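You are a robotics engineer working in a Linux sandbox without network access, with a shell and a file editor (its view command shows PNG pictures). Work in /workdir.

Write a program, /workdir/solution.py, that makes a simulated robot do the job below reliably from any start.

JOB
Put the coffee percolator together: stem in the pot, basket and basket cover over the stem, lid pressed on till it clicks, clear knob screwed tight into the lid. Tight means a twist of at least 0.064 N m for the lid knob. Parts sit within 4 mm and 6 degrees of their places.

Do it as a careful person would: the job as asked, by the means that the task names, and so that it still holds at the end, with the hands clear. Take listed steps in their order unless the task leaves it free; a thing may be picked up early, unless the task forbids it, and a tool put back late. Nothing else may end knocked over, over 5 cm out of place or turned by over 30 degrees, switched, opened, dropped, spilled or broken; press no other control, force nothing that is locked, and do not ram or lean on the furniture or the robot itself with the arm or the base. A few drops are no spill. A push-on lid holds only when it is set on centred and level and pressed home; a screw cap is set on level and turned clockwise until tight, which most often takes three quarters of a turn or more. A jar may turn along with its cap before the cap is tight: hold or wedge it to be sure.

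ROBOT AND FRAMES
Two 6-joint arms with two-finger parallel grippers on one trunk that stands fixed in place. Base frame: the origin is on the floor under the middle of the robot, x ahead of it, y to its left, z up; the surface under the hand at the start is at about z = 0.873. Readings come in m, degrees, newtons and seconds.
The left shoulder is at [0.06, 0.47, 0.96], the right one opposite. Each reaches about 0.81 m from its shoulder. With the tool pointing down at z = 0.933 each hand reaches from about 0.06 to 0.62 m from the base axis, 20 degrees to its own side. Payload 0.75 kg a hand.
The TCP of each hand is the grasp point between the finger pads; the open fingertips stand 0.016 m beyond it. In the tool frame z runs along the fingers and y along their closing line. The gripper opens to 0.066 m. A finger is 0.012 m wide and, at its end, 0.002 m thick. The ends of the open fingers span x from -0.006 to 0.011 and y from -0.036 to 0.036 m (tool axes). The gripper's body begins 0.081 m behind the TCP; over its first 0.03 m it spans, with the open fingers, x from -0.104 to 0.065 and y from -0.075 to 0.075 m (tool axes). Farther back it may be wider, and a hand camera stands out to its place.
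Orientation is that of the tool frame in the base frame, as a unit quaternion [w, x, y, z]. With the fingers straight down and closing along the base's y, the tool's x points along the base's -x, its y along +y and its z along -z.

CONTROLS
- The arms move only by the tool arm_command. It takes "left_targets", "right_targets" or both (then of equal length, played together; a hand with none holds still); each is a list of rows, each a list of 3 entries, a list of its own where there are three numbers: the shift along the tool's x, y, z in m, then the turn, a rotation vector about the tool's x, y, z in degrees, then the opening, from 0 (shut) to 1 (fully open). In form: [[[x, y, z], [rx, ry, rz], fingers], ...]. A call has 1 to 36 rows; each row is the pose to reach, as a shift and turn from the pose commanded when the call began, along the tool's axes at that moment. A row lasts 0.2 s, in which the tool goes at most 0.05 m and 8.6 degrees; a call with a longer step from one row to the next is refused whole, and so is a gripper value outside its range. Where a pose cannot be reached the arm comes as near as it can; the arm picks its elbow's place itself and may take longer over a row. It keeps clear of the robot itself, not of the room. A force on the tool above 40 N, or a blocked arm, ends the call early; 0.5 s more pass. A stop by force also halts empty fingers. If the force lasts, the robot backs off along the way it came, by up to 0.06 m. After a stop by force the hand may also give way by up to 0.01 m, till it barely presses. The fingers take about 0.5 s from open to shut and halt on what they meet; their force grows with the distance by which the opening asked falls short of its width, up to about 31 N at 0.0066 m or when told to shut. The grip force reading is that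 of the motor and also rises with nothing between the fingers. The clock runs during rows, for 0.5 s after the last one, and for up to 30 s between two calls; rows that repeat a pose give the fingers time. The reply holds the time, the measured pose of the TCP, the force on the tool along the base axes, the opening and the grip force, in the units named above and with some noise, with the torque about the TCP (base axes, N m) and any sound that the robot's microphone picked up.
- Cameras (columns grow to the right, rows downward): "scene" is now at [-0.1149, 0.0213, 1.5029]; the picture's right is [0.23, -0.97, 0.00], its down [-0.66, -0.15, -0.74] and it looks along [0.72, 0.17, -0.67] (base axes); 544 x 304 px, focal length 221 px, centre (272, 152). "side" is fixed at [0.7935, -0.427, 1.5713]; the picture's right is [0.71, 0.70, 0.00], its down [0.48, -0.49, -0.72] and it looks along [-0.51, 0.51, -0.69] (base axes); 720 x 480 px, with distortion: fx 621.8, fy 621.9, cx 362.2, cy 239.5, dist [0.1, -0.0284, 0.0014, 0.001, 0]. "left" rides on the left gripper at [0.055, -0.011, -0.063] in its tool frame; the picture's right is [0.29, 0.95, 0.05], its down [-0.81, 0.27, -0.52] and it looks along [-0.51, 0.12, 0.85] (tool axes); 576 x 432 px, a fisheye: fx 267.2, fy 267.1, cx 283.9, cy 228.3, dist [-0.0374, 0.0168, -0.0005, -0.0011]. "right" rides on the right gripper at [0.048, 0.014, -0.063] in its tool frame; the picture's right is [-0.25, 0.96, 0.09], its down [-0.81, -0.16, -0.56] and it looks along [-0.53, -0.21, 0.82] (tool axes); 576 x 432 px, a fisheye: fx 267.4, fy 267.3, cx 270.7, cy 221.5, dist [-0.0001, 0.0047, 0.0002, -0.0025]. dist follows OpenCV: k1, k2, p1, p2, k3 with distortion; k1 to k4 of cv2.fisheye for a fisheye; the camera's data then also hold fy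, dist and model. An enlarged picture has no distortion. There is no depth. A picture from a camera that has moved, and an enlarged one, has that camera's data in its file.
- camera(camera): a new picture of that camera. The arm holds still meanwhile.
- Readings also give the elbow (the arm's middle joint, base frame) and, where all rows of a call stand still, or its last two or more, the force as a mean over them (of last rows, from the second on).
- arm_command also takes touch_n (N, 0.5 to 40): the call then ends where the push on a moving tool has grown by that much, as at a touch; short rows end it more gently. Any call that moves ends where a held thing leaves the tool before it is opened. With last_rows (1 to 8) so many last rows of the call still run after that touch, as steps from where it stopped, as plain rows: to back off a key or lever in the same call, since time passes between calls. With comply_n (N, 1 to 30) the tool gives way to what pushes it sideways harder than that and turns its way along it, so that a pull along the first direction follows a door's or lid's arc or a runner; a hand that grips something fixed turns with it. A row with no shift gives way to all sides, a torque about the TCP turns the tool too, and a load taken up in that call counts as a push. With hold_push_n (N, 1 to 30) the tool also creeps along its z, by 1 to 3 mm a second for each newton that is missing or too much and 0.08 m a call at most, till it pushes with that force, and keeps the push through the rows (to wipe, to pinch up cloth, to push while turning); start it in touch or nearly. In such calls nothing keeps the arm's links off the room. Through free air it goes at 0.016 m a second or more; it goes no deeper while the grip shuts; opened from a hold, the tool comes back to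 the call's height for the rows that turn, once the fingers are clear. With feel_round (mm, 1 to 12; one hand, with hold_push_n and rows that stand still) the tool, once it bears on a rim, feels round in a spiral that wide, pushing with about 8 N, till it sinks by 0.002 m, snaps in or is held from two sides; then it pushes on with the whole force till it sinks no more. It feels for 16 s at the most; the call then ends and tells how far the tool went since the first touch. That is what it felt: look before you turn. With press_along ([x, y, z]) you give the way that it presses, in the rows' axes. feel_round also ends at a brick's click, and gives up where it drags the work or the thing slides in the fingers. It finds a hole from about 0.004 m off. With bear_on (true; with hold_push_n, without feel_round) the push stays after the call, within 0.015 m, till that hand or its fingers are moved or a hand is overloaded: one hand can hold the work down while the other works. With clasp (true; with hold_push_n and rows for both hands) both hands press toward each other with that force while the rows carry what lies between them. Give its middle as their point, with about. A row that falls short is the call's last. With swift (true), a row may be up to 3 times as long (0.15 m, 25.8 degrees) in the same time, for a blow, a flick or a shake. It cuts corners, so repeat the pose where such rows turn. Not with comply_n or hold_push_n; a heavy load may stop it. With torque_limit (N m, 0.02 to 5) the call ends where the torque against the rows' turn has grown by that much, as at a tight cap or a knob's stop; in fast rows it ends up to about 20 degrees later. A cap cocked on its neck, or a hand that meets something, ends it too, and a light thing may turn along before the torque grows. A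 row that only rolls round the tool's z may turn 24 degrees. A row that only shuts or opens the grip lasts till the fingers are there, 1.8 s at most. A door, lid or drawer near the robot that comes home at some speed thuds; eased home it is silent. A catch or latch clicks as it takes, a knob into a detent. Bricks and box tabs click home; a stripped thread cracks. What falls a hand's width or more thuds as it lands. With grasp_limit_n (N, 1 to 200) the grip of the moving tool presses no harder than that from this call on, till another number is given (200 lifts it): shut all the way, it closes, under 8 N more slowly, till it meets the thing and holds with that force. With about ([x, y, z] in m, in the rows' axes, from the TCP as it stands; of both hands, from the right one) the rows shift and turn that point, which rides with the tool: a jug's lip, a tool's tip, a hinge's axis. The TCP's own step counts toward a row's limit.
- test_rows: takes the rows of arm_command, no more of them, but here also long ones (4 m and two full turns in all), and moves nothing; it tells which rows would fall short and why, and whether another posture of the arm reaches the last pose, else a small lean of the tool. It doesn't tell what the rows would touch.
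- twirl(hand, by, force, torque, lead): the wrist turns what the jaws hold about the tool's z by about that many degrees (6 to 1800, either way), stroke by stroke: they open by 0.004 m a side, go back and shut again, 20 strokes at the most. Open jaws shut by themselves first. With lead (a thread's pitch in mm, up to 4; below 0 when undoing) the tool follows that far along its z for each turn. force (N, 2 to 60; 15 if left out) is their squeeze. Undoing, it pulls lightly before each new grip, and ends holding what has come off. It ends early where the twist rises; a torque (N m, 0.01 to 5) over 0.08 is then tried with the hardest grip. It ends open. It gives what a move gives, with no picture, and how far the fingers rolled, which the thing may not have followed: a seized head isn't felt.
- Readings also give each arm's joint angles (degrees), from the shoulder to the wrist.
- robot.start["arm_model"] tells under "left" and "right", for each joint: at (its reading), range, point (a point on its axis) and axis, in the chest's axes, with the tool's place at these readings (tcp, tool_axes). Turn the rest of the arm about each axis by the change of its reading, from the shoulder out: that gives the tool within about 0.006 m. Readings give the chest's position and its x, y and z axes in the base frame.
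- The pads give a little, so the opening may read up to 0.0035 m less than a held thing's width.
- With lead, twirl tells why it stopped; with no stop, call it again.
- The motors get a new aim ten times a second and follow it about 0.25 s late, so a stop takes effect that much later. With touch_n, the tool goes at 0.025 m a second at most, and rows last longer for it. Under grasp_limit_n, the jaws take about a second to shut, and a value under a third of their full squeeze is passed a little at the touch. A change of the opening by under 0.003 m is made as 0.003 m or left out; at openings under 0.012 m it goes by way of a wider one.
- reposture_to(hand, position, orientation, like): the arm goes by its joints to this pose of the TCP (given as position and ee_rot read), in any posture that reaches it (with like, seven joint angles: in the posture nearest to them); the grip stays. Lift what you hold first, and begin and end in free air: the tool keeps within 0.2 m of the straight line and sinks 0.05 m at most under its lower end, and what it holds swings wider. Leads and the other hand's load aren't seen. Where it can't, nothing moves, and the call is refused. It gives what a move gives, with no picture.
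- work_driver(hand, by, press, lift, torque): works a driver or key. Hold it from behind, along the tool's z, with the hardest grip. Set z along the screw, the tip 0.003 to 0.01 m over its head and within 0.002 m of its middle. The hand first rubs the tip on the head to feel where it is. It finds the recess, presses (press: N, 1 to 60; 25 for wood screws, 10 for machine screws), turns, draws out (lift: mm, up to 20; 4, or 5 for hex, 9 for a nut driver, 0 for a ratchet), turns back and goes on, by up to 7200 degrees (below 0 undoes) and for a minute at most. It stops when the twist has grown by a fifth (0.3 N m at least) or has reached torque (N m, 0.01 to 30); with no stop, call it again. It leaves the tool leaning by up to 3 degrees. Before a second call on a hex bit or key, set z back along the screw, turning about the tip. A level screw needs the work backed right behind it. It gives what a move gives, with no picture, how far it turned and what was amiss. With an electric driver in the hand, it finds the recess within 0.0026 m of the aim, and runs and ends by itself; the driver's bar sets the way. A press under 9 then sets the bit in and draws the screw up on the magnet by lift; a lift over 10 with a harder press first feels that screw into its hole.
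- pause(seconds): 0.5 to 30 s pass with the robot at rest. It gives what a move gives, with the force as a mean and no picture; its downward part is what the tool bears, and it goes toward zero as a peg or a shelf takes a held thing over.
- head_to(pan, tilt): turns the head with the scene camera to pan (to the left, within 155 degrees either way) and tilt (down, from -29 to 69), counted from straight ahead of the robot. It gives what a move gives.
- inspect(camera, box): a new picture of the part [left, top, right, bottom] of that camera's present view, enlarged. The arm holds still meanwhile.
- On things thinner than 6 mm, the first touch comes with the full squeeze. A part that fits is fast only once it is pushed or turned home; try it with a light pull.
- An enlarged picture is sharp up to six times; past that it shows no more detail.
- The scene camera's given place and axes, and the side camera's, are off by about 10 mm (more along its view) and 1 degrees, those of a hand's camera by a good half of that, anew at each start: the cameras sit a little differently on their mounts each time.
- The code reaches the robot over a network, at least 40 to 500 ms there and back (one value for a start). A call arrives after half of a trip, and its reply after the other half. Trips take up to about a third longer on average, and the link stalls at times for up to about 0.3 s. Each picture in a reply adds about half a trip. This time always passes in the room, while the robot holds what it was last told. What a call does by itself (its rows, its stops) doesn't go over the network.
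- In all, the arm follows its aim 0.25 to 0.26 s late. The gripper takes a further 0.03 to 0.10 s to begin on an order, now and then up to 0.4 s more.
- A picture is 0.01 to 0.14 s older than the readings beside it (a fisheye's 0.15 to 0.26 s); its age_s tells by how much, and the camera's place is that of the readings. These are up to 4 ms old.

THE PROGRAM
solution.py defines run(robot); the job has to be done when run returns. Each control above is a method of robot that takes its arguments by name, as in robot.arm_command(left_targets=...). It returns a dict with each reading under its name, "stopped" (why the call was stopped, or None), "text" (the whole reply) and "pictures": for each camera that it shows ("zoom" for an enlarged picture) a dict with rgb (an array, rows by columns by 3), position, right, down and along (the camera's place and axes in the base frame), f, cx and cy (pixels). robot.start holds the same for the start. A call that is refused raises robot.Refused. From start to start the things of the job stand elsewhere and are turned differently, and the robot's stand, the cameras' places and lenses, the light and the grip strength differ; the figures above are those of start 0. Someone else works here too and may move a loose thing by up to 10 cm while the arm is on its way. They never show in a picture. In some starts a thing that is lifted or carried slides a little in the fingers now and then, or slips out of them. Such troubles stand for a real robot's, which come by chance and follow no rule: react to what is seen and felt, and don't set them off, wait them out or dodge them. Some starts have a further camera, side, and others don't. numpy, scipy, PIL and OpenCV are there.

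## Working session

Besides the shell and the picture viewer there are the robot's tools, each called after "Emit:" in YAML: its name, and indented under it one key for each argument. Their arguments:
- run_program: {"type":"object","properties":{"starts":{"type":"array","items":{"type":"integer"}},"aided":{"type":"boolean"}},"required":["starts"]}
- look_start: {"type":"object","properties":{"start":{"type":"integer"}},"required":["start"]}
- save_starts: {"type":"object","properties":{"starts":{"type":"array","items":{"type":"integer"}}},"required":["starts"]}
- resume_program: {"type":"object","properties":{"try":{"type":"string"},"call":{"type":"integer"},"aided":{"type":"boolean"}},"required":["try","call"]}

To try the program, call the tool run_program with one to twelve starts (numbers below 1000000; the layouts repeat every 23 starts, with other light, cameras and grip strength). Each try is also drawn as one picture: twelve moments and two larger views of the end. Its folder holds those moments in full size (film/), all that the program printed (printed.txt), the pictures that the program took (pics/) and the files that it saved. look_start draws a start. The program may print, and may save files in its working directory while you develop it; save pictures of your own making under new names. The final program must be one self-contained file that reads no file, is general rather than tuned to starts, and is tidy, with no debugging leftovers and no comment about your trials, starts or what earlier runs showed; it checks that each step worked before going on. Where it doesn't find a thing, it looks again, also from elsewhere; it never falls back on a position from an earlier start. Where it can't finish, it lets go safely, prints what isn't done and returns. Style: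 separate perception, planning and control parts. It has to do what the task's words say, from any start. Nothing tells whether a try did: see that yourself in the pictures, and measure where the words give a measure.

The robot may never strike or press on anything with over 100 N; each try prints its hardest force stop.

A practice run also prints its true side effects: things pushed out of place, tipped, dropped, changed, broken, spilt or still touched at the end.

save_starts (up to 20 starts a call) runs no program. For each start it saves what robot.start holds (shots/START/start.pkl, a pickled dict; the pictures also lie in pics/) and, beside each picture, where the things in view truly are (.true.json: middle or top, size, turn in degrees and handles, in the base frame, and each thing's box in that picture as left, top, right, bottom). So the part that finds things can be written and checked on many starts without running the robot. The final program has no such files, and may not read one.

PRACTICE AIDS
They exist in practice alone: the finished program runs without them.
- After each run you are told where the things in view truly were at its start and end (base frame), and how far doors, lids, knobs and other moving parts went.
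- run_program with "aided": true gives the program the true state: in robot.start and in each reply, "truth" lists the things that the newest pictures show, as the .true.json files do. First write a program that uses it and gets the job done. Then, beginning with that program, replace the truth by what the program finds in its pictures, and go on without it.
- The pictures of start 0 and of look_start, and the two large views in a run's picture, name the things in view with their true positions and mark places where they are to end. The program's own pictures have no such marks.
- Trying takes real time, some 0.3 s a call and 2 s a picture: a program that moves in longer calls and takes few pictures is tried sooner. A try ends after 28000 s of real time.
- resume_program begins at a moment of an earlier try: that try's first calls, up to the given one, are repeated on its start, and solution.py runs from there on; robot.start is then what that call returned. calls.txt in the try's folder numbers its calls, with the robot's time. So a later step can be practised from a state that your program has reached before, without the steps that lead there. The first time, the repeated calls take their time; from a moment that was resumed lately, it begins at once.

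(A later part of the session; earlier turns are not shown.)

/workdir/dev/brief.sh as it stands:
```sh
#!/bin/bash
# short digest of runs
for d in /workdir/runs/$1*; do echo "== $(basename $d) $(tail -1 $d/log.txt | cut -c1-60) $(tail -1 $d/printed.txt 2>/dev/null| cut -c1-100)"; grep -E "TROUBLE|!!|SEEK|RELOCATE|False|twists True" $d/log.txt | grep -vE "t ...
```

Emit:
run_program:
  starts: [220,221,222,223,224,225,226,227,228,229,230,231]

```text
start 220: the program ran to its end; ended at 554 s after 252 calls; force stops 0; side effects: none; picture: runs/068_start220/film.png
truly, at the start (base frame, m): percolator pot middle [0.496, -0.05, 0.939], turned -75.0 degrees; percolator stem middle [0.363, 0.243, 0.943], turned 66.0 degrees; percolator basket middle [0.33, -0.113, 0.893], turned 173.0 degrees; basket cover middle [0.36, 0.081, 0.88], turned -65.0 degrees; percolator lid middle [0.474, 0.282, 0.887], turned 101.0 degrees; lid knob middle [0.447, 0.177, 0.885], turned -39.0 degrees; tea bag middle [0.575, -0.168, 0.873]; tea bag middle [0.568, -0.232, 0.873]; utensil drawer middle [0.444, 0.012, 0.74], slid to 0.0 (shut 0.0, open 0.36); dial middle [0.65, 0.197, 0.918], turned to 0.0 degrees (shut 0.0, open 355.0)
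truly, at the end (base frame, m): percolator pot middle [0.338, 0.074, 0.939], turned -91.0 degrees; percolator stem middle [0.339, 0.086, 0.947], turned 22.0 degrees; percolator basket middle [0.338, 0.086, 0.962], turned 180.0 degrees; basket cover middle [0.338, 0.086, 0.991], turned -98.0 degrees; percolator lid middle [0.338, 0.087, 1.018], turned 57.0 degrees; lid knob middle [0.338, 0.087, 1.043], turned 139.0 degrees; enamel mug middle [0.578, -0.341, 0.911], turned -150.0 degrees; enamel mug middle [0.601, -0.479, 0.911], turned -133.0 degrees; tea bag middle [0.568, -0.232, 0.873]
truly, parts that move: utensil drawer slides from 0 (shut) to 360 (open) mm: 0 at the start, 0 to 0 on the way, 0 at the end; dial turns from 0 (shut) to 355 (open) degrees: 0 at the start, 0 to 0 on the way, 0 at the end

start 221: the program ran to its end; ended at 506 s after 288 calls; force stops 0; side effects: none; picture: runs/068_start221/film.png
truly, at the start (base frame, m): percolator pot middle [0.539, 0.056, 0.943], turned -81.0 degrees; percolator stem middle [0.288, 0.31, 0.947], turned -164.0 degrees; percolator basket middle [0.409, 0.313, 0.897], turned -50.0 degrees; basket cover middle [0.312, 0.177, 0.884], turned -46.0 degrees; percolator lid middle [0.398, -0.025, 0.891], turned -136.0 degrees; lid knob middle [0.401, 0.226, 0.889], turned -34.0 degrees; dial middle [0.551, 0.299, 0.922], turned to 0.0 degrees (shut 0.0, open 355.0); kitchen timer middle [0.551, 0.299, 0.892], turned -47.0 degrees; tea bag middle [0.606, -0.07, 0.878]; tea bag middle [0.613, -0.134, 0.878]; pepper shaker middle [0.621, 0.343, 0.919], turned -94.0 degrees; utensil drawer middle [0.44, 0.078, 0.745], slid to 0.0 (shut 0.0, open 0.36)
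truly, at the end (base frame, m): percolator pot middle [0.38, 0.147, 0.943], turned -104.0 degrees; percolator stem middle [0.383, 0.159, 0.951], turned 47.0 degrees; percolator basket middle [0.383, 0.159, 0.965], turned -88.0 degrees; basket cover middle [0.383, 0.159, 0.993], turned -85.0 degrees; percolator lid middle [0.383, 0.16, 1.02], turned 171.0 degrees; lid knob middle [0.383, 0.16, 1.044], turned 147.0 degrees; dial middle [0.551, 0.299, 0.922], turned to 0.0 degrees (shut 0.0, open 355.0); kitchen timer middle [0.551, 0.299, 0.892], turned -47.0 degrees; pepper shaker middle [0.621, 0.343, 0.919], turned -94.0 degrees; dish brush middle [0.62, 0.424, 0.895], turned 7.0 degrees
truly, parts that move: dial turns from 0 (shut) to 355 (open) degrees: 0 at the start, 0 to 0 on the way, 0 at the end; utensil drawer slides from 0 (shut) to 360 (open) mm: 0 at the start, 0 to 0 on the way, 0 at the end

start 222: the program ran to its end; ended at 570 s after 296 calls; force stops 0; side effects: none; picture: runs/068_start222/film.png
truly, at the start (base frame, m): percolator pot middle [0.59, 0.018, 0.944], turned -24.0 degrees; percolator stem middle [0.379, 0.159, 0.948], turned -89.0 degrees; percolator basket middle [0.483, 0.264, 0.898], turned -80.0 degrees; basket cover middle [0.396, 0.061, 0.886], turned 73.0 degrees; percolator lid middle [0.45, -0.244, 0.893], turned 68.0 degrees; lid knob middle [0.384, -0.036, 0.89], turned -172.0 degrees
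truly, at the end (base frame, m): percolator pot middle [0.429, 0.205, 0.944], turned -42.0 degrees; percolator stem middle [0.421, 0.212, 0.951], turned -78.0 degrees; percolator basket middle [0.421, 0.213, 0.966], turned -84.0 degrees; basket cover middle [0.421, 0.212, 0.994], turned 53.0 degrees; percolator lid middle [0.419, 0.213, 1.02], turned 51.0 degrees; lid knob middle [0.419, 0.213, 1.044], turned 89.0 degrees; enamel mug middle [0.594, -0.38, 0.918], turned -167.0 degrees
truly, parts that move: dial turns from 0 (shut) to 355 (open) degrees: 0 at the start, 0 to 0 on the way, 0 at the end; utensil drawer slides from 0 (shut) to 360 (open) mm: 0 at the start, 0 to 0 on the way, 0 at the end; linen drawer slides from 0 (shut) to 360 (open) mm: 0 at the start, 0 to 0 on the way, 0 at the end

start 223: the program ran to its end; ended at 464 s after 244 calls; force stops 0; side effects: none; picture: runs/068_start223/film.png
truly, at the start (base frame, m): percolator pot middle [0.54, 0.197, 0.928], turned -9.0 degrees; percolator stem middle [0.361, 0.329, 0.932], turned -126.0 degrees; percolator basket middle [0.457, 0.056, 0.884], turned -43.0 degrees; basket cover middle [0.363, 0.191, 0.871], turned 138.0 degrees; percolator lid middle [0.492, 0.316, 0.878], turned 109.0 degrees; lid knob middle [0.585, 0.029, 0.876], turned -131.0 degrees; dial middle [0.618, 0.382, 0.909], turned to 0.0 degrees (shut 0.0, open 355.0); kitchen timer middle [0.618, 0.382, 0.879], turned -76.0 degrees; turner middle [0.433, 0.209, 0.71], turned -79.0 degrees; wooden spoon middle [0.334, 0.196, 0.708], turned -75.0 degrees
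truly, at the end (base frame, m): percolator pot middle [0.43, 0.184, 0.928], turned -42.0 degrees; percolator stem middle [0.422, 0.192, 0.936], turned 73.0 degrees; percolator basket middle [0.422, 0.191, 0.95], turned -76.0 degrees; basket cover middle [0.422, 0.192, 0.978], turned 79.0 degrees; percolator lid middle [0.421, 0.192, 1.004], turned 62.0 degrees; lid knob middle [0.421, 0.192, 1.027], turned 94.0 degrees; dial middle [0.618, 0.382, 0.909], turned to 0.0 degrees (shut 0.0, open 355.0); kitchen timer middle [0.618, 0.382, 0.879], turned -76.0 degrees
truly, parts that move: dial turns from 0 (shut) to 355 (open) degrees: 0 at the start, 0 to 0 on the way, 0 at the end; utensil drawer slides from 0 (shut) to 360 (open) mm: 66.1 at the start, 66.1 to 66.1 on the way, 66.1 at the end

start 224: the program ran to its end; ended at 437 s after 246 calls; force stops 0; side effects: none; picture: runs/068_start224/film.png
truly, at the start (base frame, m): percolator pot middle [0.465, 0.137, 0.94], turned -56.0 degrees; percolator stem middle [0.273, 0.356, 0.944], turned 99.0 degrees; percolator basket middle [0.465, 0.377, 0.893], turned 106.0 degrees; basket cover middle [0.334, 0.138, 0.88], turned -85.0 degrees; percolator lid middle [0.453, -0.095, 0.887], turned -117.0 degrees; lid knob middle [0.364, 0.033, 0.885], turned -130.0 degrees; dial middle [0.591, 0.406, 0.918], turned to 0.0 degrees (shut 0.0, open 355.0); kitchen timer middle [0.591, 0.406, 0.887], turned -34.0 degrees
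truly, at the end (base frame, m): percolator pot middle [0.392, 0.172, 0.94], turned -87.0 degrees; percolator stem middle [0.392, 0.183, 0.948], turned -17.0 degrees; percolator basket middle [0.391, 0.183, 0.963], turned -7.0 degrees; basket cover middle [0.391, 0.183, 0.991], turned -105.0 degrees; percolator lid middle [0.392, 0.185, 1.018], turned -132.0 degrees; lid knob middle [0.392, 0.185, 1.043], turned 133.0 degrees; dial middle [0.591, 0.406, 0.918], turned to 0.0 degrees (shut 0.0, open 355.0); kitchen timer middle [0.591, 0.406, 0.887], turned -34.0 degrees; pepper shaker middle [0.639, 0.457, 0.912], turned -75.0 degrees; dish brush middle [0.586, 0.502, 0.89], turned 15.0 degrees
truly, parts that move: dial turns from 0 (shut) to 355 (open) degrees: 0 at the start, 0 to 0 on the way, 0 at the end; utensil drawer slides from 0 (shut) to 360 (open) mm: 0 at the start, 0 to 0 on the way, 0 at the end

start 225: the program ran to its end; ended at 571 s after 282 calls; force stops 0; side effects: none; picture: runs/068_start225/film.png
truly, at the start (base frame, m): percolator pot middle [0.497, 0.078, 0.926], turned -74.0 degrees; percolator stem middle [0.342, 0.259, 0.93], turned 69.0 degrees; percolator basket middle [0.441, 0.278, 0.882], turned -16.0 degrees; basket cover middle [0.373, 0.153, 0.869], turned -92.0 degrees; percolator lid middle [0.461, -0.08, 0.876], turned -111.0 degrees; lid knob middle [0.341, 0.037, 0.874], turned 86.0 degrees; dial middle [0.626, 0.249, 0.908], turned to 0.0 degrees (shut 0.0, open 355.0); tea bag middle [0.592, -0.162, 0.863]; kitchen timer middle [0.626, 0.249, 0.877], turned -50.0 degrees; utensil drawer middle [0.453, 0.011, 0.73], slid to 0.0 (shut 0.0, open 0.36); tea bag middle [0.589, -0.227,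 0.863]
truly, at the end (base frame, m): percolator pot middle [0.396, 0.165, 0.926], turned -100.0 degrees; percolator stem middle [0.397, 0.177, 0.933], turned 19.0 degrees; percolator basket middle [0.397, 0.177, 0.947], turned -83.0 degrees; basket cover middle [0.397, 0.177, 0.975], turned -78.0 degrees; percolator lid middle [0.398, 0.177, 1.0], turned -106.0 degrees; lid knob middle [0.398, 0.177, 1.023], turned 178.0 degrees; enamel mug middle [0.62, -0.321, 0.901], turned 152.0 degrees; enamel mug middle [0.633, -0.472, 0.901], turned -130.0 degrees; dial middle [0.626, 0.249, 0.908], turned to 0.0 degrees (shut 0.0, open 355.0)
truly, parts that move: dial turns from 0 (shut) to 355 (open) degrees: 0 at the start, 0 to 0 on the way, 0 at the end; utensil drawer slides from 0 (shut) to 360 (open) mm: 0 at the start, 0 to 0 on the way, 0 at the end; spray bottle trigger turns from 0 (shut) to 20 (open) degrees: -0 at the start, -0 to -0 on the way, -0 at the end

start 226: the program ran to its end; ended at 523 s after 284 calls; force stops 0; side effects: none; picture: runs/068_start226/film.png
truly, at the start (base frame, m): percolator pot middle [0.575, 0.067, 0.945], turned -166.0 degrees; percolator stem middle [0.403, 0.251, 0.949], turned -94.0 degrees; percolator basket middle [0.532, 0.215, 0.899], turned 80.0 degrees; basket cover middle [0.392, 0.117, 0.887], turned 70.0 degrees; percolator lid middle [0.505, -0.178, 0.893], turned -126.0 degrees; lid knob middle [0.399, 0.016, 0.891], turned -4.0 degrees; wooden spoon middle [0.341, 0.116, 0.724], turned -84.0 degrees; utensil drawer middle [0.438, 0.005, 0.747], slid to 0.0679 (shut 0.0, open 0.36); tea strainer middle [0.392, -0.181, 0.74], turned -76.0 degrees; turner middle [0.442, 0.113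, 0.726], turned -88.0 degrees
truly, at the end (base frame, m): percolator pot middle [0.414, 0.211, 0.945], turned 174.0 degrees; percolator stem middle [0.426, 0.208, 0.953], turned -152.0 degrees; percolator basket middle [0.425, 0.208, 0.967], turned 36.0 degrees; basket cover middle [0.425, 0.208, 0.995], turned 94.0 degrees; percolator lid middle [0.426, 0.21, 1.022], turned -154.0 degrees; lid knob middle [0.426, 0.21, 1.046], turned -143.0 degrees
truly, parts that move: utensil drawer slides from 0 (shut) to 360 (open) mm: 67.9 at the start, 67.9 to 67.9 on the way, 67.9 at the end; dial turns from 0 (shut) to 355 (open) degrees: 0 at the start, 0 to 0 on the way, 0 at the end

start 227: the program ran to its end; ended at 715 s after 371 calls; force stops 0; side effects: none; picture: runs/068_start227/film.png
truly, at the start (base frame, m): percolator pot middle [0.556, -0.002, 0.936], turned -83.0 degrees; percolator stem middle [0.441, 0.132, 0.94], turned -109.0 degrees; percolator basket middle [0.543, 0.203, 0.892], turned -17.0 degrees; basket cover middle [0.41, 0.027, 0.88], turned -5.0 degrees; percolator lid middle [0.44, -0.22, 0.886], turned 36.0 degrees; lid knob middle [0.466, -0.134, 0.884], turned 41.0 degrees
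truly, at the end (base frame, m): percolator pot middle [0.522, 0.073, 0.936], turned -84.0 degrees; percolator stem middle [0.521, 0.085, 0.943], turned -144.0 degrees; percolator basket middle [0.522, 0.086, 0.957], turned -9.0 degrees; basket cover middle [0.522, 0.085, 0.984], turned -19.0 degrees; percolator lid middle [0.521, 0.086, 1.01], turned 73.0 degrees; lid knob middle [0.521, 0.086, 1.037], turned 84.0 degrees; enamel mug middle [0.589, -0.459, 0.909], turned 149.0 degrees; tea bag middle [0.625, -0.334, 0.874]
truly, parts that move: dial turns from 0 (shut) to 355 (open) degrees: 0 at the start, 0 to 0 on the way, 0 at the end; utensil drawer slides from 0 (shut) to 360 (open) mm: 0 at the start, 0 to 0 on the way, 0 at the end
Not done: the knob is not screwed tight; the left arm has no clear way

start 228: the program ran to its end; ended at 503 s after 251 calls; force stops 0; side effects: none; picture: runs/068_start228/film.png
truly, at the start (base frame, m): percolator pot middle [0.421, 0.043, 0.947], turned 99.0 degrees; percolator stem middle [0.312, 0.018, 0.951], turned -31.0 degrees; percolator basket middle [0.361, -0.139, 0.901], turned 179.0 degrees; basket cover middle [0.328, 0.188, 0.888], turned -93.0 degrees; percolator lid middle [0.457, 0.198, 0.895], turned 35.0 degrees; lid knob middle [0.539, -0.015, 0.893], turned 86.0 degrees; dial middle [0.621, 0.183, 0.926], turned to 0.0 degrees (shut 0.0, open 355.0); tea bag middle [0.547, -0.199, 0.882]; kitchen timer middle [0.621, 0.183, 0.896], turned -91.0 degrees; tea bag middle [0.54, -0.264, 0.882]; utensil drawer middle [0.417, -0.019, 0.749], slid to 0.0 (shut 0.0, open 0.36); salt shaker middle [0.659, 0.115, 0.923], turned -51.0 degrees
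truly, at the end (base frame, m): percolator pot middle [0.326, 0.127, 0.947], turned 77.0 degrees; percolator stem middle [0.323, 0.113, 0.954], turned -52.0 degrees; percolator basket middle [0.323, 0.113, 0.969], turned 168.0 degrees; basket cover middle [0.323, 0.113, 0.997], turned -86.0 degrees; percolator lid middle [0.323, 0.114, 1.023], turned -8.0 degrees; lid knob middle [0.323, 0.114, 1.048], turned -163.0 degrees; enamel mug middle [0.572, -0.511, 0.917], turned -133.0 degrees; tea bag middle [0.54, -0.264, 0.882]; enamel mug middle [0.624, -0.388, 0.917], turned -164.0 degrees; tea bag middle [0.547, -0.199, 0.882]
truly, parts that move: dial turns from 0 (shut) to 355 (open) degrees: 0 at the start, 0 to 0 on the way, 0 at the end; utensil drawer slides from 0 (shut) to 360 (open) mm: 0 at the start, 0 to 0 on the way, 0 at the end

start 229: the program ran to its end; ended at 613 s after 307 calls; force stops 0; side effects: none; picture: runs/068_start229/film.png
truly, at the start (base frame, m): percolator pot middle [0.532, -0.007, 0.939], turned 30.0 degrees; percolator stem middle [0.428, 0.218, 0.942], turned -114.0 degrees; percolator basket middle [0.561, 0.216, 0.893], turned 69.0 degrees; basket cover middle [0.407, 0.113, 0.881], turned -17.0 degrees; percolator lid middle [0.439, -0.178, 0.887], turned -24.0 degrees; lid knob middle [0.338, -0.1, 0.885], turned -43.0 degrees; tea bag middle [0.599, -0.231, 0.874]; tea bag middle [0.584, -0.294, 0.874]; utensil drawer middle [0.493, -0.036, 0.742], slid to 0.0 (shut 0.0, open 0.36)
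truly, at the end (base frame, m): percolator pot middle [0.446, 0.175, 0.939], turned -20.0 degrees; percolator stem middle [0.436, 0.179, 0.946], turned 178.0 degrees; percolator basket middle [0.436, 0.179, 0.961], turned 31.0 degrees; basket cover middle [0.436, 0.179, 0.988], turned -94.0 degrees; percolator lid middle [0.435, 0.18, 1.015], turned -43.0 degrees; lid knob middle [0.435, 0.18, 1.039], turned 130.0 degrees; enamel mug middle [0.583, -0.543, 0.908], turned -141.0 degrees; tea bag middle [0.584, -0.294, 0.874]; enamel mug middle [0.617, -0.421, 0.908], turned 129.0 degrees
truly, parts that move: utensil drawer slides from 0 (shut) to 360 (open) mm: 0 at the start, 0 to 0 on the way, 0 at the end; dial turns from 0 (shut) to 355 (open) degrees: 0 at the start, 0 to 0 on the way, 0 at the end

start 230: the program ran to its end; ended at 544 s after 278 calls; force stops 0; side effects: none; picture: runs/068_start230/film.png
truly, at the start (base frame, m): percolator pot middle [0.541, 0.065, 0.941], turned -45.0 degrees; percolator stem middle [0.358, 0.275, 0.945], turned -163.0 degrees; percolator basket middle [0.449, -0.141, 0.896], turned 26.0 degrees; basket cover middle [0.395, 0.147, 0.883], turned -98.0 degrees; percolator lid middle [0.489, 0.288, 0.89], turned -48.0 degrees; lid knob middle [0.339, 0.007, 0.888], turned 55.0 degrees; tea bag middle [0.582, -0.167, 0.877]; utensil drawer middle [0.419, 0.023, 0.744], slid to 0.0425 (shut 0.0, open 0.36); tea bag middle [0.572, -0.231, 0.877]; tea strainer middle [0.342, -0.152, 0.735], turned -86.0 degrees; wooden spoon middle [0.343, 0.15, 0.72], turned -94.0 degrees
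truly, at the end (base frame, m): percolator pot middle [0.407, 0.164, 0.941], turned -58.0 degrees; percolator stem middle [0.4, 0.177, 0.949], turned -165.0 degrees; percolator basket middle [0.4, 0.176, 0.963], turned 24.0 degrees; basket cover middle [0.4, 0.177, 0.991], turned -120.0 degrees; percolator lid middle [0.4, 0.175, 1.017], turned -82.0 degrees; lid knob middle [0.4, 0.175, 1.041], turned -84.0 degrees; enamel mug middle [0.551, -0.372, 0.912], turned 152.0 degrees; enamel mug middle [0.599, -0.527, 0.912], turned -112.0 degrees; tea bag middle [0.572, -0.231, 0.877]
truly, parts that move: utensil drawer slides from 0 (shut) to 360 (open) mm: 42.5 at the start, 42.5 to 42.5 on the way, 42.5 at the end; dial turns from 0 (shut) to 355 (open) degrees: 0 at the start, 0 to 0 on the way, 0 at the end

start 231: the program ran to its end; ended at 581 s after 283 calls; force stops 0; side effects: none; picture: runs/068_start231/film.png
truly, at the start (base frame, m): percolator pot middle [0.497, 0.04, 0.939], turned -78.0 degrees; percolator stem middle [0.367, 0.245, 0.943], turned 49.0 degrees; percolator basket middle [0.499, 0.213, 0.892], turned -107.0 degrees; basket cover middle [0.381, 0.106, 0.879], turned -98.0 degrees; percolator lid middle [0.474, -0.181, 0.886], turned 72.0 degrees; lid knob middle [0.341, -0.021, 0.884], turned 35.0 degrees; tea bag middle [0.596, -0.203, 0.872]; tea bag middle [0.587, -0.268, 0.872]; dial middle [0.644, 0.18, 0.917], turned to 0.0 degrees (shut 0.0, open 355.0); utensil drawer middle [0.472, -0.019, 0.739], slid to 0.0 (shut 0.0, open 0.36)
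truly, at the end (base frame, m): percolator pot middle [0.388, 0.169, 0.939], turned -119.0 degrees; percolator stem middle [0.394, 0.18, 0.947], turned 17.0 degrees; percolator basket middle [0.394, 0.18, 0.962], turned -129.0 degrees; basket cover middle [0.394, 0.18, 0.99], turned -101.0 degrees; percolator lid middle [0.394, 0.18, 1.018], turned 59.0 degrees; lid knob middle [0.394, 0.18, 1.043], turned -159.0 degrees; enamel mug middle [0.61, -0.515, 0.906], turned -135.0 degrees; tea bag middle [0.587, -0.268, 0.872]; enamel mug middle [0.645, -0.355, 0.906], turned 107.0 degrees
truly, parts that move: dial turns from 0 (shut) to 355 (open) degrees: 0 at the start, 0 to 0 on the way, 0 at the end; utensil drawer slides from 0 (shut) to 360 (open) mm: 0 at the start, 0 to 0 on the way, 0 at the end
```

```bash
cd /workdir && cp snap/solution_final2.py solution.py && md5sum solution.py && dev/brief.sh 068 7
```

```text
46f832d7ce192293f95faa82a52829cb  solution.py
== 068_start220 [252 553s] END 
[249 544s]   twists True 26 [9, 11, 9, 10, 8, 8, 8, 4, 7, 6, 9, 6, 7, 6, 22, 28]
== 068_start221 [288 506s] END 
[62 126s] TROUBLE the stem is not where it was expected
[64 129s] SEEK  stem
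[285 498s]   twists True 27 [3, 8, 11, 8, 6, 6, 4, 9, 5, 7, 8, 10, 10, 16, 24, 32]
== 068_start222 [296 570s] END 
[83 182s]   lower False miss [-4.5  1.8 -5. ] depth 131.1 q [ 34.1  17.7  83.6   7.1  40.  -11.3]
[176 350s] TROUBLE the lid is not where it was expected
[178 354s] SEEK  lid
[293 562s]   twists True 24 [8, 7, 7, 6, 6, 9, 10, 9, 10, 11, 10, 10, 9, 15, 32, 27]
== 068_start223 [244 464s] END 
[46 100s] SEEK  pot
[46 100s] SEEK_IN_POT  pot
[241 456s]   twists True 25 [5, 6, 10, 8, 5, 8, 6, 11, 9, 7, 7, 12, 8, 15, 28, 22]
== 068_start224 [246 437s] END 
[69 141s] !! None stopped in row 6 (left hand): the held thing left the tool; the commanded pose is now the measured one
[71 144s] SEEK  basket
[157 296s]   lower False miss [-3.8  2.3 -8.5] depth 8.0 q [ 42.3  -7.8 110.3 -10.3  39.3  20.2]
[162 304s]   lower False miss [-4.4  1.7 -8.6] depth 8.0 q [ 41.6  -8.  110.7  -8.6  38.3  18.8]
[243 430s]   twists True 24 [5, 7, 6, 11, 7, 11, 10, 9, 7, 10, 10, 11, 11, 19, 27, 28]
== 068_start225 [282 570s] END 
[156 324s] !! None stopped in row 5 (left hand): the held thing left the tool; the commanded pose is now the measured one
[158 328s] SEEK  lid
[278 557s]   twists True 32 [7, 7, 9, 5, 6, 5, 10, 12, 9, 8, 5, 6, 8, 14, 21, 29]
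== 068_start226 [284 523s] END 
[281 515s]   twists True 26 [8, 12, 5, 13, 8, 8, 9, 14, 10, 12, 6, 13, 9, 11, 23, 32]
== 068_start227 [371 715s] END Not done: the knob is not screwed tight; the left arm has no clear way
[236 500s] TROUBLE the fingers do not get round the knob
[268 548s]   lower False miss [-1.1  5.8 -7.3] depth 2.9 q [ 38.   19.3  77.5  13.5  34.4 -20.3]
[281 568s]   lower False miss [-2.4  1.4 -8.1] depth 2.9 q [ 37.6  18.7  78.3  13.7  33.8 -20.8]
[295 589s]   lower False miss [-3.2  2.5 -8.1] depth 2.9 q [ 37.8  18.8  78.2  13.4  33.9 -20.7]
[305 603s]   lower False miss [-2.9  1.  -8. ] depth 2.9 q [ 37.7  18.9  78.   13.4  33.8 -20.7]
[317 619s]   lower False miss [-1.5  1.7 -8.2] depth 2.9 q [ 37.4  19.   77.9  14.4  34.2 -21.4]
[331 641s]   lower False miss [-1.4  2.5 -8.1] depth 2.9 q [ 37.5  18.6  78.4  14.3  34.1 -21. ]
== 068_start228 [251 503s] END 
[248 492s]   twists True 30 [8, 10, 13, 9, 7, 11, 7, 12, 8, 11, 8, 11, 9, 17, 29, 31]
== 068_start229 [307 613s] END 
[304 603s]   twists True 29 [8, 8, 8, 12, 9, 11, 11, 6, 7, 9, 7, 6, 13, 18, 21, 24]
== 068_start230 [278 544s] END 
[275 535s]   twists True 26 [6, 8, 10, 9, 9, 10, 8, 12, 11, 12, 7, 6, 10, 9, 20, 29]
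== 068_start231 [283 581s] END 
[280 571s]   twists True 29 [9, 9, 8, 10, 11, 9, 11, 6, 11, 13, 11, 8, 16, 15, 23, 31]
```

```bash
cd /workdir; md5sum solution.py snap/solution_final2.py; ls runs/068_start227; cat runs/068_start227/log.txt | cut -c1-220 | head -150
```

```text
46f832d7ce192293f95faa82a52829cb  solution.py
46f832d7ce192293f95faa82a52829cb  snap/solution_final2.py
calls.txt
film
film.png
log.txt
pics
printed.txt
solution.py
state_c064.pkl
state_c079.pkl
state_c095.pkl
state_c123.pkl
state_c125.pkl
state_c149.pkl
state_c151.pkl
state_c178.pkl
state_c180.pkl
state_c195.pkl
state_c232.pkl
state_c238.pkl
state_c338.pkl
state_c358.pkl
state_c360.pkl
state_c362.pkl
state_c364.pkl
state_c366.pkl
state_c368.pkl
state_survey.pkl
v001_stem.jpg
v001_stem.pkl
v002_basket.jpg
v002_basket.pkl
v003_cover.jpg
v003_cover.pkl
v004_basket.jpg
v004_basket.pkl
v005_stem.jpg
v005_stem.pkl
v006_cover.jpg
v006_cover.pkl
v007_stem.jpg
v007_stem.pkl
v008_stem.jpg
v008_stem.pkl
v009_pot.jpg
v009_pot.pkl
v010_cover.jpg
v010_cover.pkl
v011_stem.jpg
v011_stem.pkl
v012_stem.jpg
v012_stem.pkl
v013_cover.jpg
v013_cover.pkl
v014_basket.jpg
v014_basket.pkl
v015_cover.jpg
v015_cover.pkl
v016_pot.jpg
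v016_pot.pkl
v017_find_knob.jpg
v017_find_knob.pkl
v018_lid.jpg
v018_lid.pkl
v019_cover.jpg
v019_cover.pkl
v020_pot.jpg
v020_pot.pkl
v021_stem.jpg
v021_stem.pkl
v022_stem.jpg
v022_stem.pkl
v023_stem.jpg
v023_stem.pkl
v024_cover.jpg
v024_cover.pkl
v025_pot.jpg
v025_pot.pkl
v026_exam_knob.jpg
v026_exam_knob.pkl
v027_basket.jpg
v027_basket.pkl
v028_stem.jpg
v028_stem.pkl
v029_pot.jpg
v029_pot.pkl
v030_cover.jpg
v030_cover.pkl
v031_lid.jpg
v031_lid.pkl
v032_stem.jpg
v032_stem.pkl
v033_stem.jpg
v033_stem.pkl
v034_stem.jpg
v034_stem.pkl
v035_stem.jpg
v035_stem.pkl
v036_pot.jpg
v036_pot.pkl
v037_pot.jpg
v037_pot.pkl
v038_stem.jpg
v038_stem.pkl
v039_stem.jpg
v039_stem.pkl
v040_pot.jpg
v040_pot.pkl
v041_stem.jpg
v041_stem.pkl
v042_stem.jpg
v042_stem.pkl
v043_pot.jpg
v043_pot.pkl
v044_stem.jpg
v044_stem.pkl
v045_basket.jpg
v045_basket.pkl
v046_basket.jpg
v046_basket.pkl
v047_pot.jpg
v047_pot.pkl
v048_stem.jpg
v048_stem.pkl
v049_basket.jpg
v049_basket.pkl
v050_basket.jpg
v050_basket.pkl
v051_pot.jpg
v051_pot.pkl
v052_basket.jpg
v052_basket.pkl
v053_cover.jpg
v053_cover.pkl
v054_cover.jpg
v054_cover.pkl
v055_pot.jpg
v055_pot.pkl
v056_stem.jpg
v056_stem.pkl
v057_cover.jpg
v057_cover.pkl
v058_cover.jpg
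v058_cover.pkl
v059_pot.jpg
v059_pot.pkl
v060_cover.jpg
v060_cover.pkl
v061_lid.jpg
v061_lid.pkl
v062_lid.jpg
v062_lid.pkl
v063_lid.jpg
v063_lid.pkl
v064_lid.jpg
v064_lid.pkl
v065_lid.jpg
v065_lid.pkl
v066_lid.jpg
v066_lid.pkl
v067_pot.jpg
v067_pot.pkl
v068_lid.jpg
v068_lid.pkl
v069_lid.jpg
v069_lid.pkl
v070_knob.jpg
v070_knob.pkl
v071_knob.jpg
v071_knob.pkl
v072_knob.jpg
v072_knob.pkl
v073_lid.jpg
v073_lid.pkl
v074_lid.jpg
v074_lid.pkl
v075_knob.jpg
v075_knob.pkl
v076_knob.jpg
v076_knob.pkl
v077_knob.jpg
v077_knob.pkl
v078_knob.jpg
v078_knob.pkl
v079_knob.jpg
v079_knob.pkl
v080_lid.jpg
v080_lid.pkl
v081_lid.jpg
v081_lid.pkl
v082_knob.jpg
v082_knob.pkl
[0 0s] SURVEY 
[8 6s]   v0 find pot scene rests 1 lk 1.26 [574.5  32.6 846.9] 1.00
[8 6s]   v0 find stem scene rests 1 lk 1.25 [456.2 156.7 846.9] 1.00
[8 6s]   v0 find lid scene rests 1 lk 1.46 [ 456.9 -208.5  845.8] 1.00
[8 6s]   v0 find basket scene rests 1 lk 1.33 [557.2 228.5 852.2] 1.00
[8 6s]   v0 find cover scene rests 1 lk 1.47 [433.3  48.8 836.7] 1.00
[8 6s] CALIBRATE left 6
[10 18s]   fingers 0.93
[12 20s]   fingers 0.78
[12 20s] FACE left [442.1 145.3 936.5] stem
[14 26s]   v1 stem sc 0.83 sh 1.00 lk 1.42 r50 d [  5.7 -26.1   5.2] tilt [-2.5  1. ]
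[15 26s]   v2 basket sc 0.86 sh 0.89 lk 1.47 r36 d [-2.2  3.6  0.3] tilt [-0.2  0. ]
[16 26s]   v3 cover sc 0.77 sh 0.92 lk 1.42 r27 d [ 0.4 -2.9 -4.1] tilt [-0.8  0.3]
[16 26s] FACE left [529.7 195.9 894.7] basket
[18 36s]   v4 basket sc 0.88 sh 1.00 lk 1.52 r25 d [8.5 7.4 1.7] tilt [-0.8  0.3]
[19 36s]   v5 stem sc 0.84 sh 0.76 lk 1.49 r17 d [ 0.5 -0.  -0.1] tilt [-0.1 -0.4]
[19 36s] FACE left [400.6  19.4 877.4] cover
[21 46s]   v6 cover sc 0.88 sh 1.00 lk 1.55 r19 d [-2.7  3.7 -0.7] tilt [-0.1 -0. ]
[22 46s]   v7 stem sc 0.19 sh 1.00 lk 0.28 r16 d [ -9.6  15.5 -18.1] tilt [ 3.3 -4.5]
[23 46s]   v8 stem sc 0.30 sh 1.00 lk 0.35 r50 d [ -8.3  20.4 -28.2] tilt [-1.2 -0.7]
[23 46s] FACE left [546.7  11.5 934.8] pot
[26 60s]   v9 pot sc 0.86 sh 0.91 lk 1.40 r22 d [-1.7 -0.7  0.4] tilt [-0.3 -0.2]
[27 60s]   v10 cover sc 0.80 sh 1.00 lk 1.46 r18 d [ 0.1 -0.1 -0.2] tilt [-0.1 -0.1]
[27 60s] FACE left [430.7 132.4 939.5] stem
[29 68s]   v11 stem sc 0.25 sh 0.92 lk 0.38 r16 d [15.4 -9.4  0.1] tilt [-1.  -0.2]
[30 68s]   v12 stem sc 0.80 sh 0.77 lk 1.36 r50 d [ 47.4 -20.2  -1.2] tilt [-0.8  0.2]
[31 68s]   v13 cover sc 0.71 sh 0.85 lk 1.37 r18 d [ 0.6 -2.2 -5.4] tilt [-0.7  0.2]
[31 68s] FACE left [533.5 202.6 891.6] basket
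[33 76s]   v14 basket sc 0.86 sh 1.00 lk 1.50 r17 d [-0.2 -0.5  0.9] tilt [-0.  -0.3]
[34 76s]   v15 cover sc 0.83 sh 0.62 lk 1.50 r17 d [0.9 1.8 0.2] tilt [ 0.4 -0. ]
[35 76s]   v16 pot sc 0.82 sh 0.99 lk 1.39 r21 d [-0.7 -2.5 -0.1] tilt [-0.  -0.1]
[40 86s]   v17 find knob scene rests 1 lk 1.36 [ 418.4 -125.6  909.8] 1.00
[40 86s] CALIBRATE right 4
[42 93s]   fingers 0.97
[44 95s]   fingers 0.95
[44 95s] FACE right [ 431.1 -220.9  886.3] lid
[46 101s]   v18 lid sc 0.89 sh 1.00 lk 1.52 r47 d [7.9 4.8 1.2] tilt [-0.1 -0.8]
[46 101s] FACE right [400.6  27.1 879.9] cover
[48 109s]   v19 cover sc 0.65 sh 1.00 lk 1.34 r15 d [ 4.9 -3.5 -4.8] tilt [-0.7  0.7]
[48 109s] FACE right [545.   10.4 935.9] pot
[51 126s]   v20 pot sc 0.84 sh 0.74 lk 1.40 r15 d [-3.   4.3  1.5] tilt [0.1 0.1]
[52 126s]   v21 stem sc 0.09 sh 0.81 lk 0.12 r15 d [11.3 11.2 -0.4] tilt [-2.9  1.2]
[53 126s]   v22 stem sc 0.71 sh 0.94 lk 1.15 r50 d [ 45.9 -19.9  -0.5] tilt [0.2 0.2]
[53 126s] FACE right [474.7 112.8 939.3] stem
[55 131s]   v23 stem sc 0.72 sh 1.00 lk 1.24 r15 d [-0.1 -1.6  0.3] tilt [0.2 0.5]
[56 131s]   v24 cover sc 0.76 sh 1.00 lk 1.42 r15 d [-3.4  0.4  1.3] tilt [0.1 0.4]
[57 131s]   v25 pot sc 0.79 sh 0.72 lk 1.32 r15 d [0.1 0.3 0.1] tilt [-0.   0.2]
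[57 131s] FACE right [ 455.1 -134.1  884.3] knob
[59 137s]   v26 examine knob sc 0.77 sh 1.00 [ 458.9 -133.1  883.8] tilt 0 way -176
[64 156s]   v27 basket sc 0.87 sh 1.00 lk 1.38 r8 d [-2.5 -1.2  2.4] tilt [0.1 0.2]
[64 156s]   v28 stem sc 0.87 sh 1.00 lk 1.30 r8 d [-4.  -1.9  3.4] tilt [-0.2  0.3]
[64 156s]   v29 pot sc 0.80 sh 1.00 lk 1.27 r8 d [-0.8 -2.9  1. ] tilt [ 0.4 -0.8]
[64 156s]   v30 cover sc 0.93 sh 1.00 lk 1.48 r8 d [ 6.2 -0.4 -9. ] tilt [-1.  -0.5]
[64 156s]   v31 lid sc 0.88 sh 1.00 lk 1.44 r8 d [-4.9 -0.4  2.2] tilt [ 0.4 -0.1]
[64 156s] RELOCATE  stem [516.   84.  869.6]
[64 156s] TAKE left stem
[66 169s]   v32 stem sc 0.80 sh 0.29 lk 0.00 r15 d [-1.6 -1.1  0.6] tilt [ 0.1 -0.2]
[67 171s]   settle [-0.9 -1.6 -3.3]
[69 175s]   settle [0.3 0.8 1.1]
[71 178s]   took gap 6.0 pitch 40 q [ 47.3  16.2  89.1 -26.8  38.2  41.4]
[73 180s]   v33 stem sc 0.85 sh 0.35 lk 1.29 r8 d [ 0.7 -1.3 -0. ] tilt [ 0.3 -0.1]
[73 180s] SET_DOWN left [396.  -76.  869.6]
[75 187s]   v34 stem sc 0.76 sh 0.34 lk 0.00 r8 d [ 0.3 -0.3 -0.8] tilt [-0.4  0.8]
[76 191s] LET_GO left
[79 195s]   v35 stem sc 0.79 sh 0.32 lk 0.00 r15 d [-1.2  2.4 -0.7] tilt [ 0.  -0.4]
[79 195s] DRAW_POT left [516.   84.  869.6]
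[79 195s] TAKE left pot
[82 208s]   v36 pot sc 0.87 sh 0.55 lk 1.52 r15 d [-1.5 -3.2  0. ] tilt [ 0.1 -0.2]
[85 214s]   settle [ 1.  -0.4 -0.3]
[87 218s]   settle [-0.1  0.6 -0.1]
[89 221s]   took gap 3.6 pitch 40 q [ 44.7  37.   54.7  12.3  47.2 -20.4]
[92 228s] LET_GO left
[95 232s]   v37 pot sc 0.88 sh 0.55 lk 1.52 r20 d [0.9 0.4 0.2] tilt [-0.  -0.3]
[95 232s] TAKE left stem
[97 240s]   v38 stem sc 0.77 sh 0.27 lk 0.00 r15 d [0.  1.1 0.1] tilt [ 0.  -0.4]
[98 242s]   settle [ 0.5  1.1 -2.5]
[100 246s]   settle [ 0.4 -0.5  0.9]
[102 249s]   took gap 5.8 pitch 45 q [ 55.4  30.1  69.4  16.7  35.1 -24.8]
[104 251s]   v39 stem sc 0.81 sh 0.30 lk 0.00 r8 d [-1.5  0.9  1. ] tilt [ 0.8 -1.4]
[104 251s] SET_IN left stem
[106 257s]   v40 pot sc 0.88 sh 0.55 lk 1.51 r15 d [-0.1  0.6  0.3] tilt [ 0.  -0.3]
[106 257s]   aim [  0.   0. 130.] potz 0.3
[107 257s]   v41 stem sc 0.86 sh 0.30 lk 0.00 r8 d [-0.4  0.6 -0.4] tilt [ 0.5 -0.8]
[109 262s]   v42 stem sc 0.85 sh 0.30 lk 0.00 r8 d [ 1.1 -1.2 -1.1] tilt [-0.2  0.3]
[111 268s]   settle [0.3 0.2 1.2]
[118 276s]   settle [-0.2 -1.   2.2]
[121 280s]   lower True miss [-0.8  0.5 -2.6] depth 126.6 q [ 33.9  21.   83.9  32.7  33.  -46.9]
[121 280s] LET_GO left
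[123 285s] SEATED left stem
[124 285s]   v43 pot sc 0.88 sh 0.72 lk 1.52 r15 d [ 0.4 -1.3  0.4] tilt [-0.  -0.2]
[125 285s]   v44 stem sc 0.80 sh 0.26 lk 0.00 r8 d [-1.2  2.1  0.9] tilt [ 0.3 -0.5]
[125 285s]   seated stem True
[125 285s] TAKE left basket
[127 291s]   v45 basket sc 0.87 sh 0.94 lk 1.52 r15 d [-0.  -0.2  0.1] tilt [-0.  -0.2]
[128 293s]   settle [ 0.  -1.   2.2]
[133 301s]   settle [ 1.3 -0.5  2.1]
[135 304s]   took gap 11.6 pitch 30 q [ 25.2  23.9  90.5  18.8  37.1 -37.3]
[137 305s]   v46 basket sc 0.89 sh 0.66 lk 1.57 r8 d [-0.4 -0.7  0.2] tilt [ 0.2 -0.5]
[137 305s] SET_IN left basket
[139 313s]   v47 pot sc 0.89 sh 0.33 lk 0.00 r15 d [-0.2  0.6 -0. ] tilt [-0.  -0.3]
[140 313s]   v48 stem sc 0.80 sh 0.31 lk 0.00 r5 d [-0.9 -0.2  0.7] tilt [ 0.1 -0.2]
[140 313s]   aim [  0.1  -0.7 141. ] potz 0.4
[141 313s]   v49 basket sc 0.93 sh 0.65 lk 1.61 r8 d [ 0.1  0.2 -0.1] tilt [0.1 0.1]
[143 319s]   v50 basket sc 0.91 sh 0.65 lk 1.57 r8 d [-0.  -0.3  0.2] tilt [ 0.1 -0.1]
[144 321s]   settle [ 0.1  0.8 -0.2]
[145 322s]   settle [-0.3  0.4 -1.8]
[147 328s]   lower True miss [ 0.2 -1.3  1.3] depth 62.3 q [40.6 28.4 67.8 -1.1 51.1  0.8]
[147 328s] LET_GO left
[149 332s] SEATED left basket
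[150 332s]   v51 pot sc 0.87 sh 0.64 lk 1.49 r15 d [ 0.3 -0.3 -0.1] tilt [-0.1 -0.3]
[151 332s]   v52 basket sc 0.89 sh 0.71 lk 1.55 r8 d [-0.6  0.8  0.3] tilt [-0.1 -0.2]
[151 332s]   seated basket True
[151 332s] TAKE left cover
[153 341s]   v53 cover sc 0.81 sh 1.00 lk 1.42 r15 d [-1.8 -1.6 -1.2] tilt [-0.1 -0.2]
[154 343s]   settle [-0.7 -0.6  0.8]
[159 350s]   settle [0.6 0.9 0.5]
[161 352s]   took gap 12.9 pitch 30 q [ 57.9  28.   87.4 -22.2  36.6  41.2]
[163 355s]   v54 cover sc 0.69 sh 0.74 lk 1.21 r8 d [ 0.  -1.2  0.8] tilt [-0.7  0. ]
[163 355s] SET_IN left cover
[165 359s]   v55 pot sc 0.87 sh 0.41 lk 1.38 r15 d [-0.7  0.1  0.1] tilt [ 0.  -0.4]
[166 359s]   v56 stem sc 0.73 sh 0.19 lk 0.00 r5 d [-1.4  1.   0.7] tilt [ 0.1 -0.2]
[166 359s]   aim [ -0.1   0.5 141. ] potz 0.3
[167 359s]   v57 cover sc 0.70 sh 0.74 lk 1.28 r8 d [ 1.  -0.9 -1.7] tilt [-0.1 -0. ]
[169 364s]   v58 cover sc 0.70 sh 0.76 lk 1.23 r8 d [-1.3  0.9  1. ] tilt [0.6 0.1]
[171 367s]   settle [-0.1  0.6 -1.8]
[174 370s]   settle [-0.1  0.2  0.6]
[176 375s]   lower True miss [0.1 0.3 0. ] depth 37.6 q [40.5 28.2 66.  -0.7 53.4 -0. ]
[176 375s] LET_GO left
[178 379s] SEATED left cover
[179 379s]   v59 pot sc 0.86 sh 0.61 lk 1.47 r15 d [ 0.6 -0.1  0. ] tilt [-0.1 -0.3]
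[180 379s]   v60 cover sc 0.88 sh 0.68 lk 1.55 r8 d [-1.1  0.4  0.4] tilt [ 0.  -0.2]
[180 379s]   seated cover True
[180 379s] RELOCATE  lid [516.6  84.4 869.9]
[181 392s] TAKE right lid
[183 399s]   v61 lid sc 0.90 sh 0.99 lk 1.59 r15 d [0.  0.4 0.1] tilt [-0.2  0.2]
[184 401s]   settle [ 0.8  0.5 -0.8]
[185 402s]   settle [-0.  -0.5  1.1]
[187 405s]   took gap 33.5 pitch 10 q [33.8 17.4 96.6 -1.3 56.  13.8]
[189 407s]   v62 lid sc 0.89 sh 0.82 lk 1.56 r8 d [-0.1  0.6  0.3] tilt [-0.2 -0. ]
[189 407s] SET_DOWN right [412.  -28.  869.6]
[191 412s]   v63 lid sc 0.88 sh 0.82 lk 1.56 r8 d [ 0.   0.1 -0. ] tilt [-0.2  0.1]
[192 415s] LET_GO right
[195 420s]   v64 lid sc 0.88 sh 0.99 lk 1.58 r15 d [0.  0.4 1.1] tilt [-0.3  0.1]
[196 428s] TAKE left lid
[199 438s]   v65 lid sc 0.89 sh 0.84 lk 1.56 r15 d [-2.2 -2.9 -1.7] tilt [-0.3 -0.1]
[200 440s]   settle [ 0.2 -0.4  0.2]
[205 446s]   settle [0.6 0.7 1.7]
[207 448s]   took gap 33.5 pitch 35 q [ 61.1  35.3  74.2 -26.9  39.4  45.7]
[209 451s]   v66 lid sc 0.88 sh 0.87 lk 1.54 r8 d [ 0.7 -0.7  0.5] tilt [-0.1 -0.4]
[209 451s] SET_IN left lid
```

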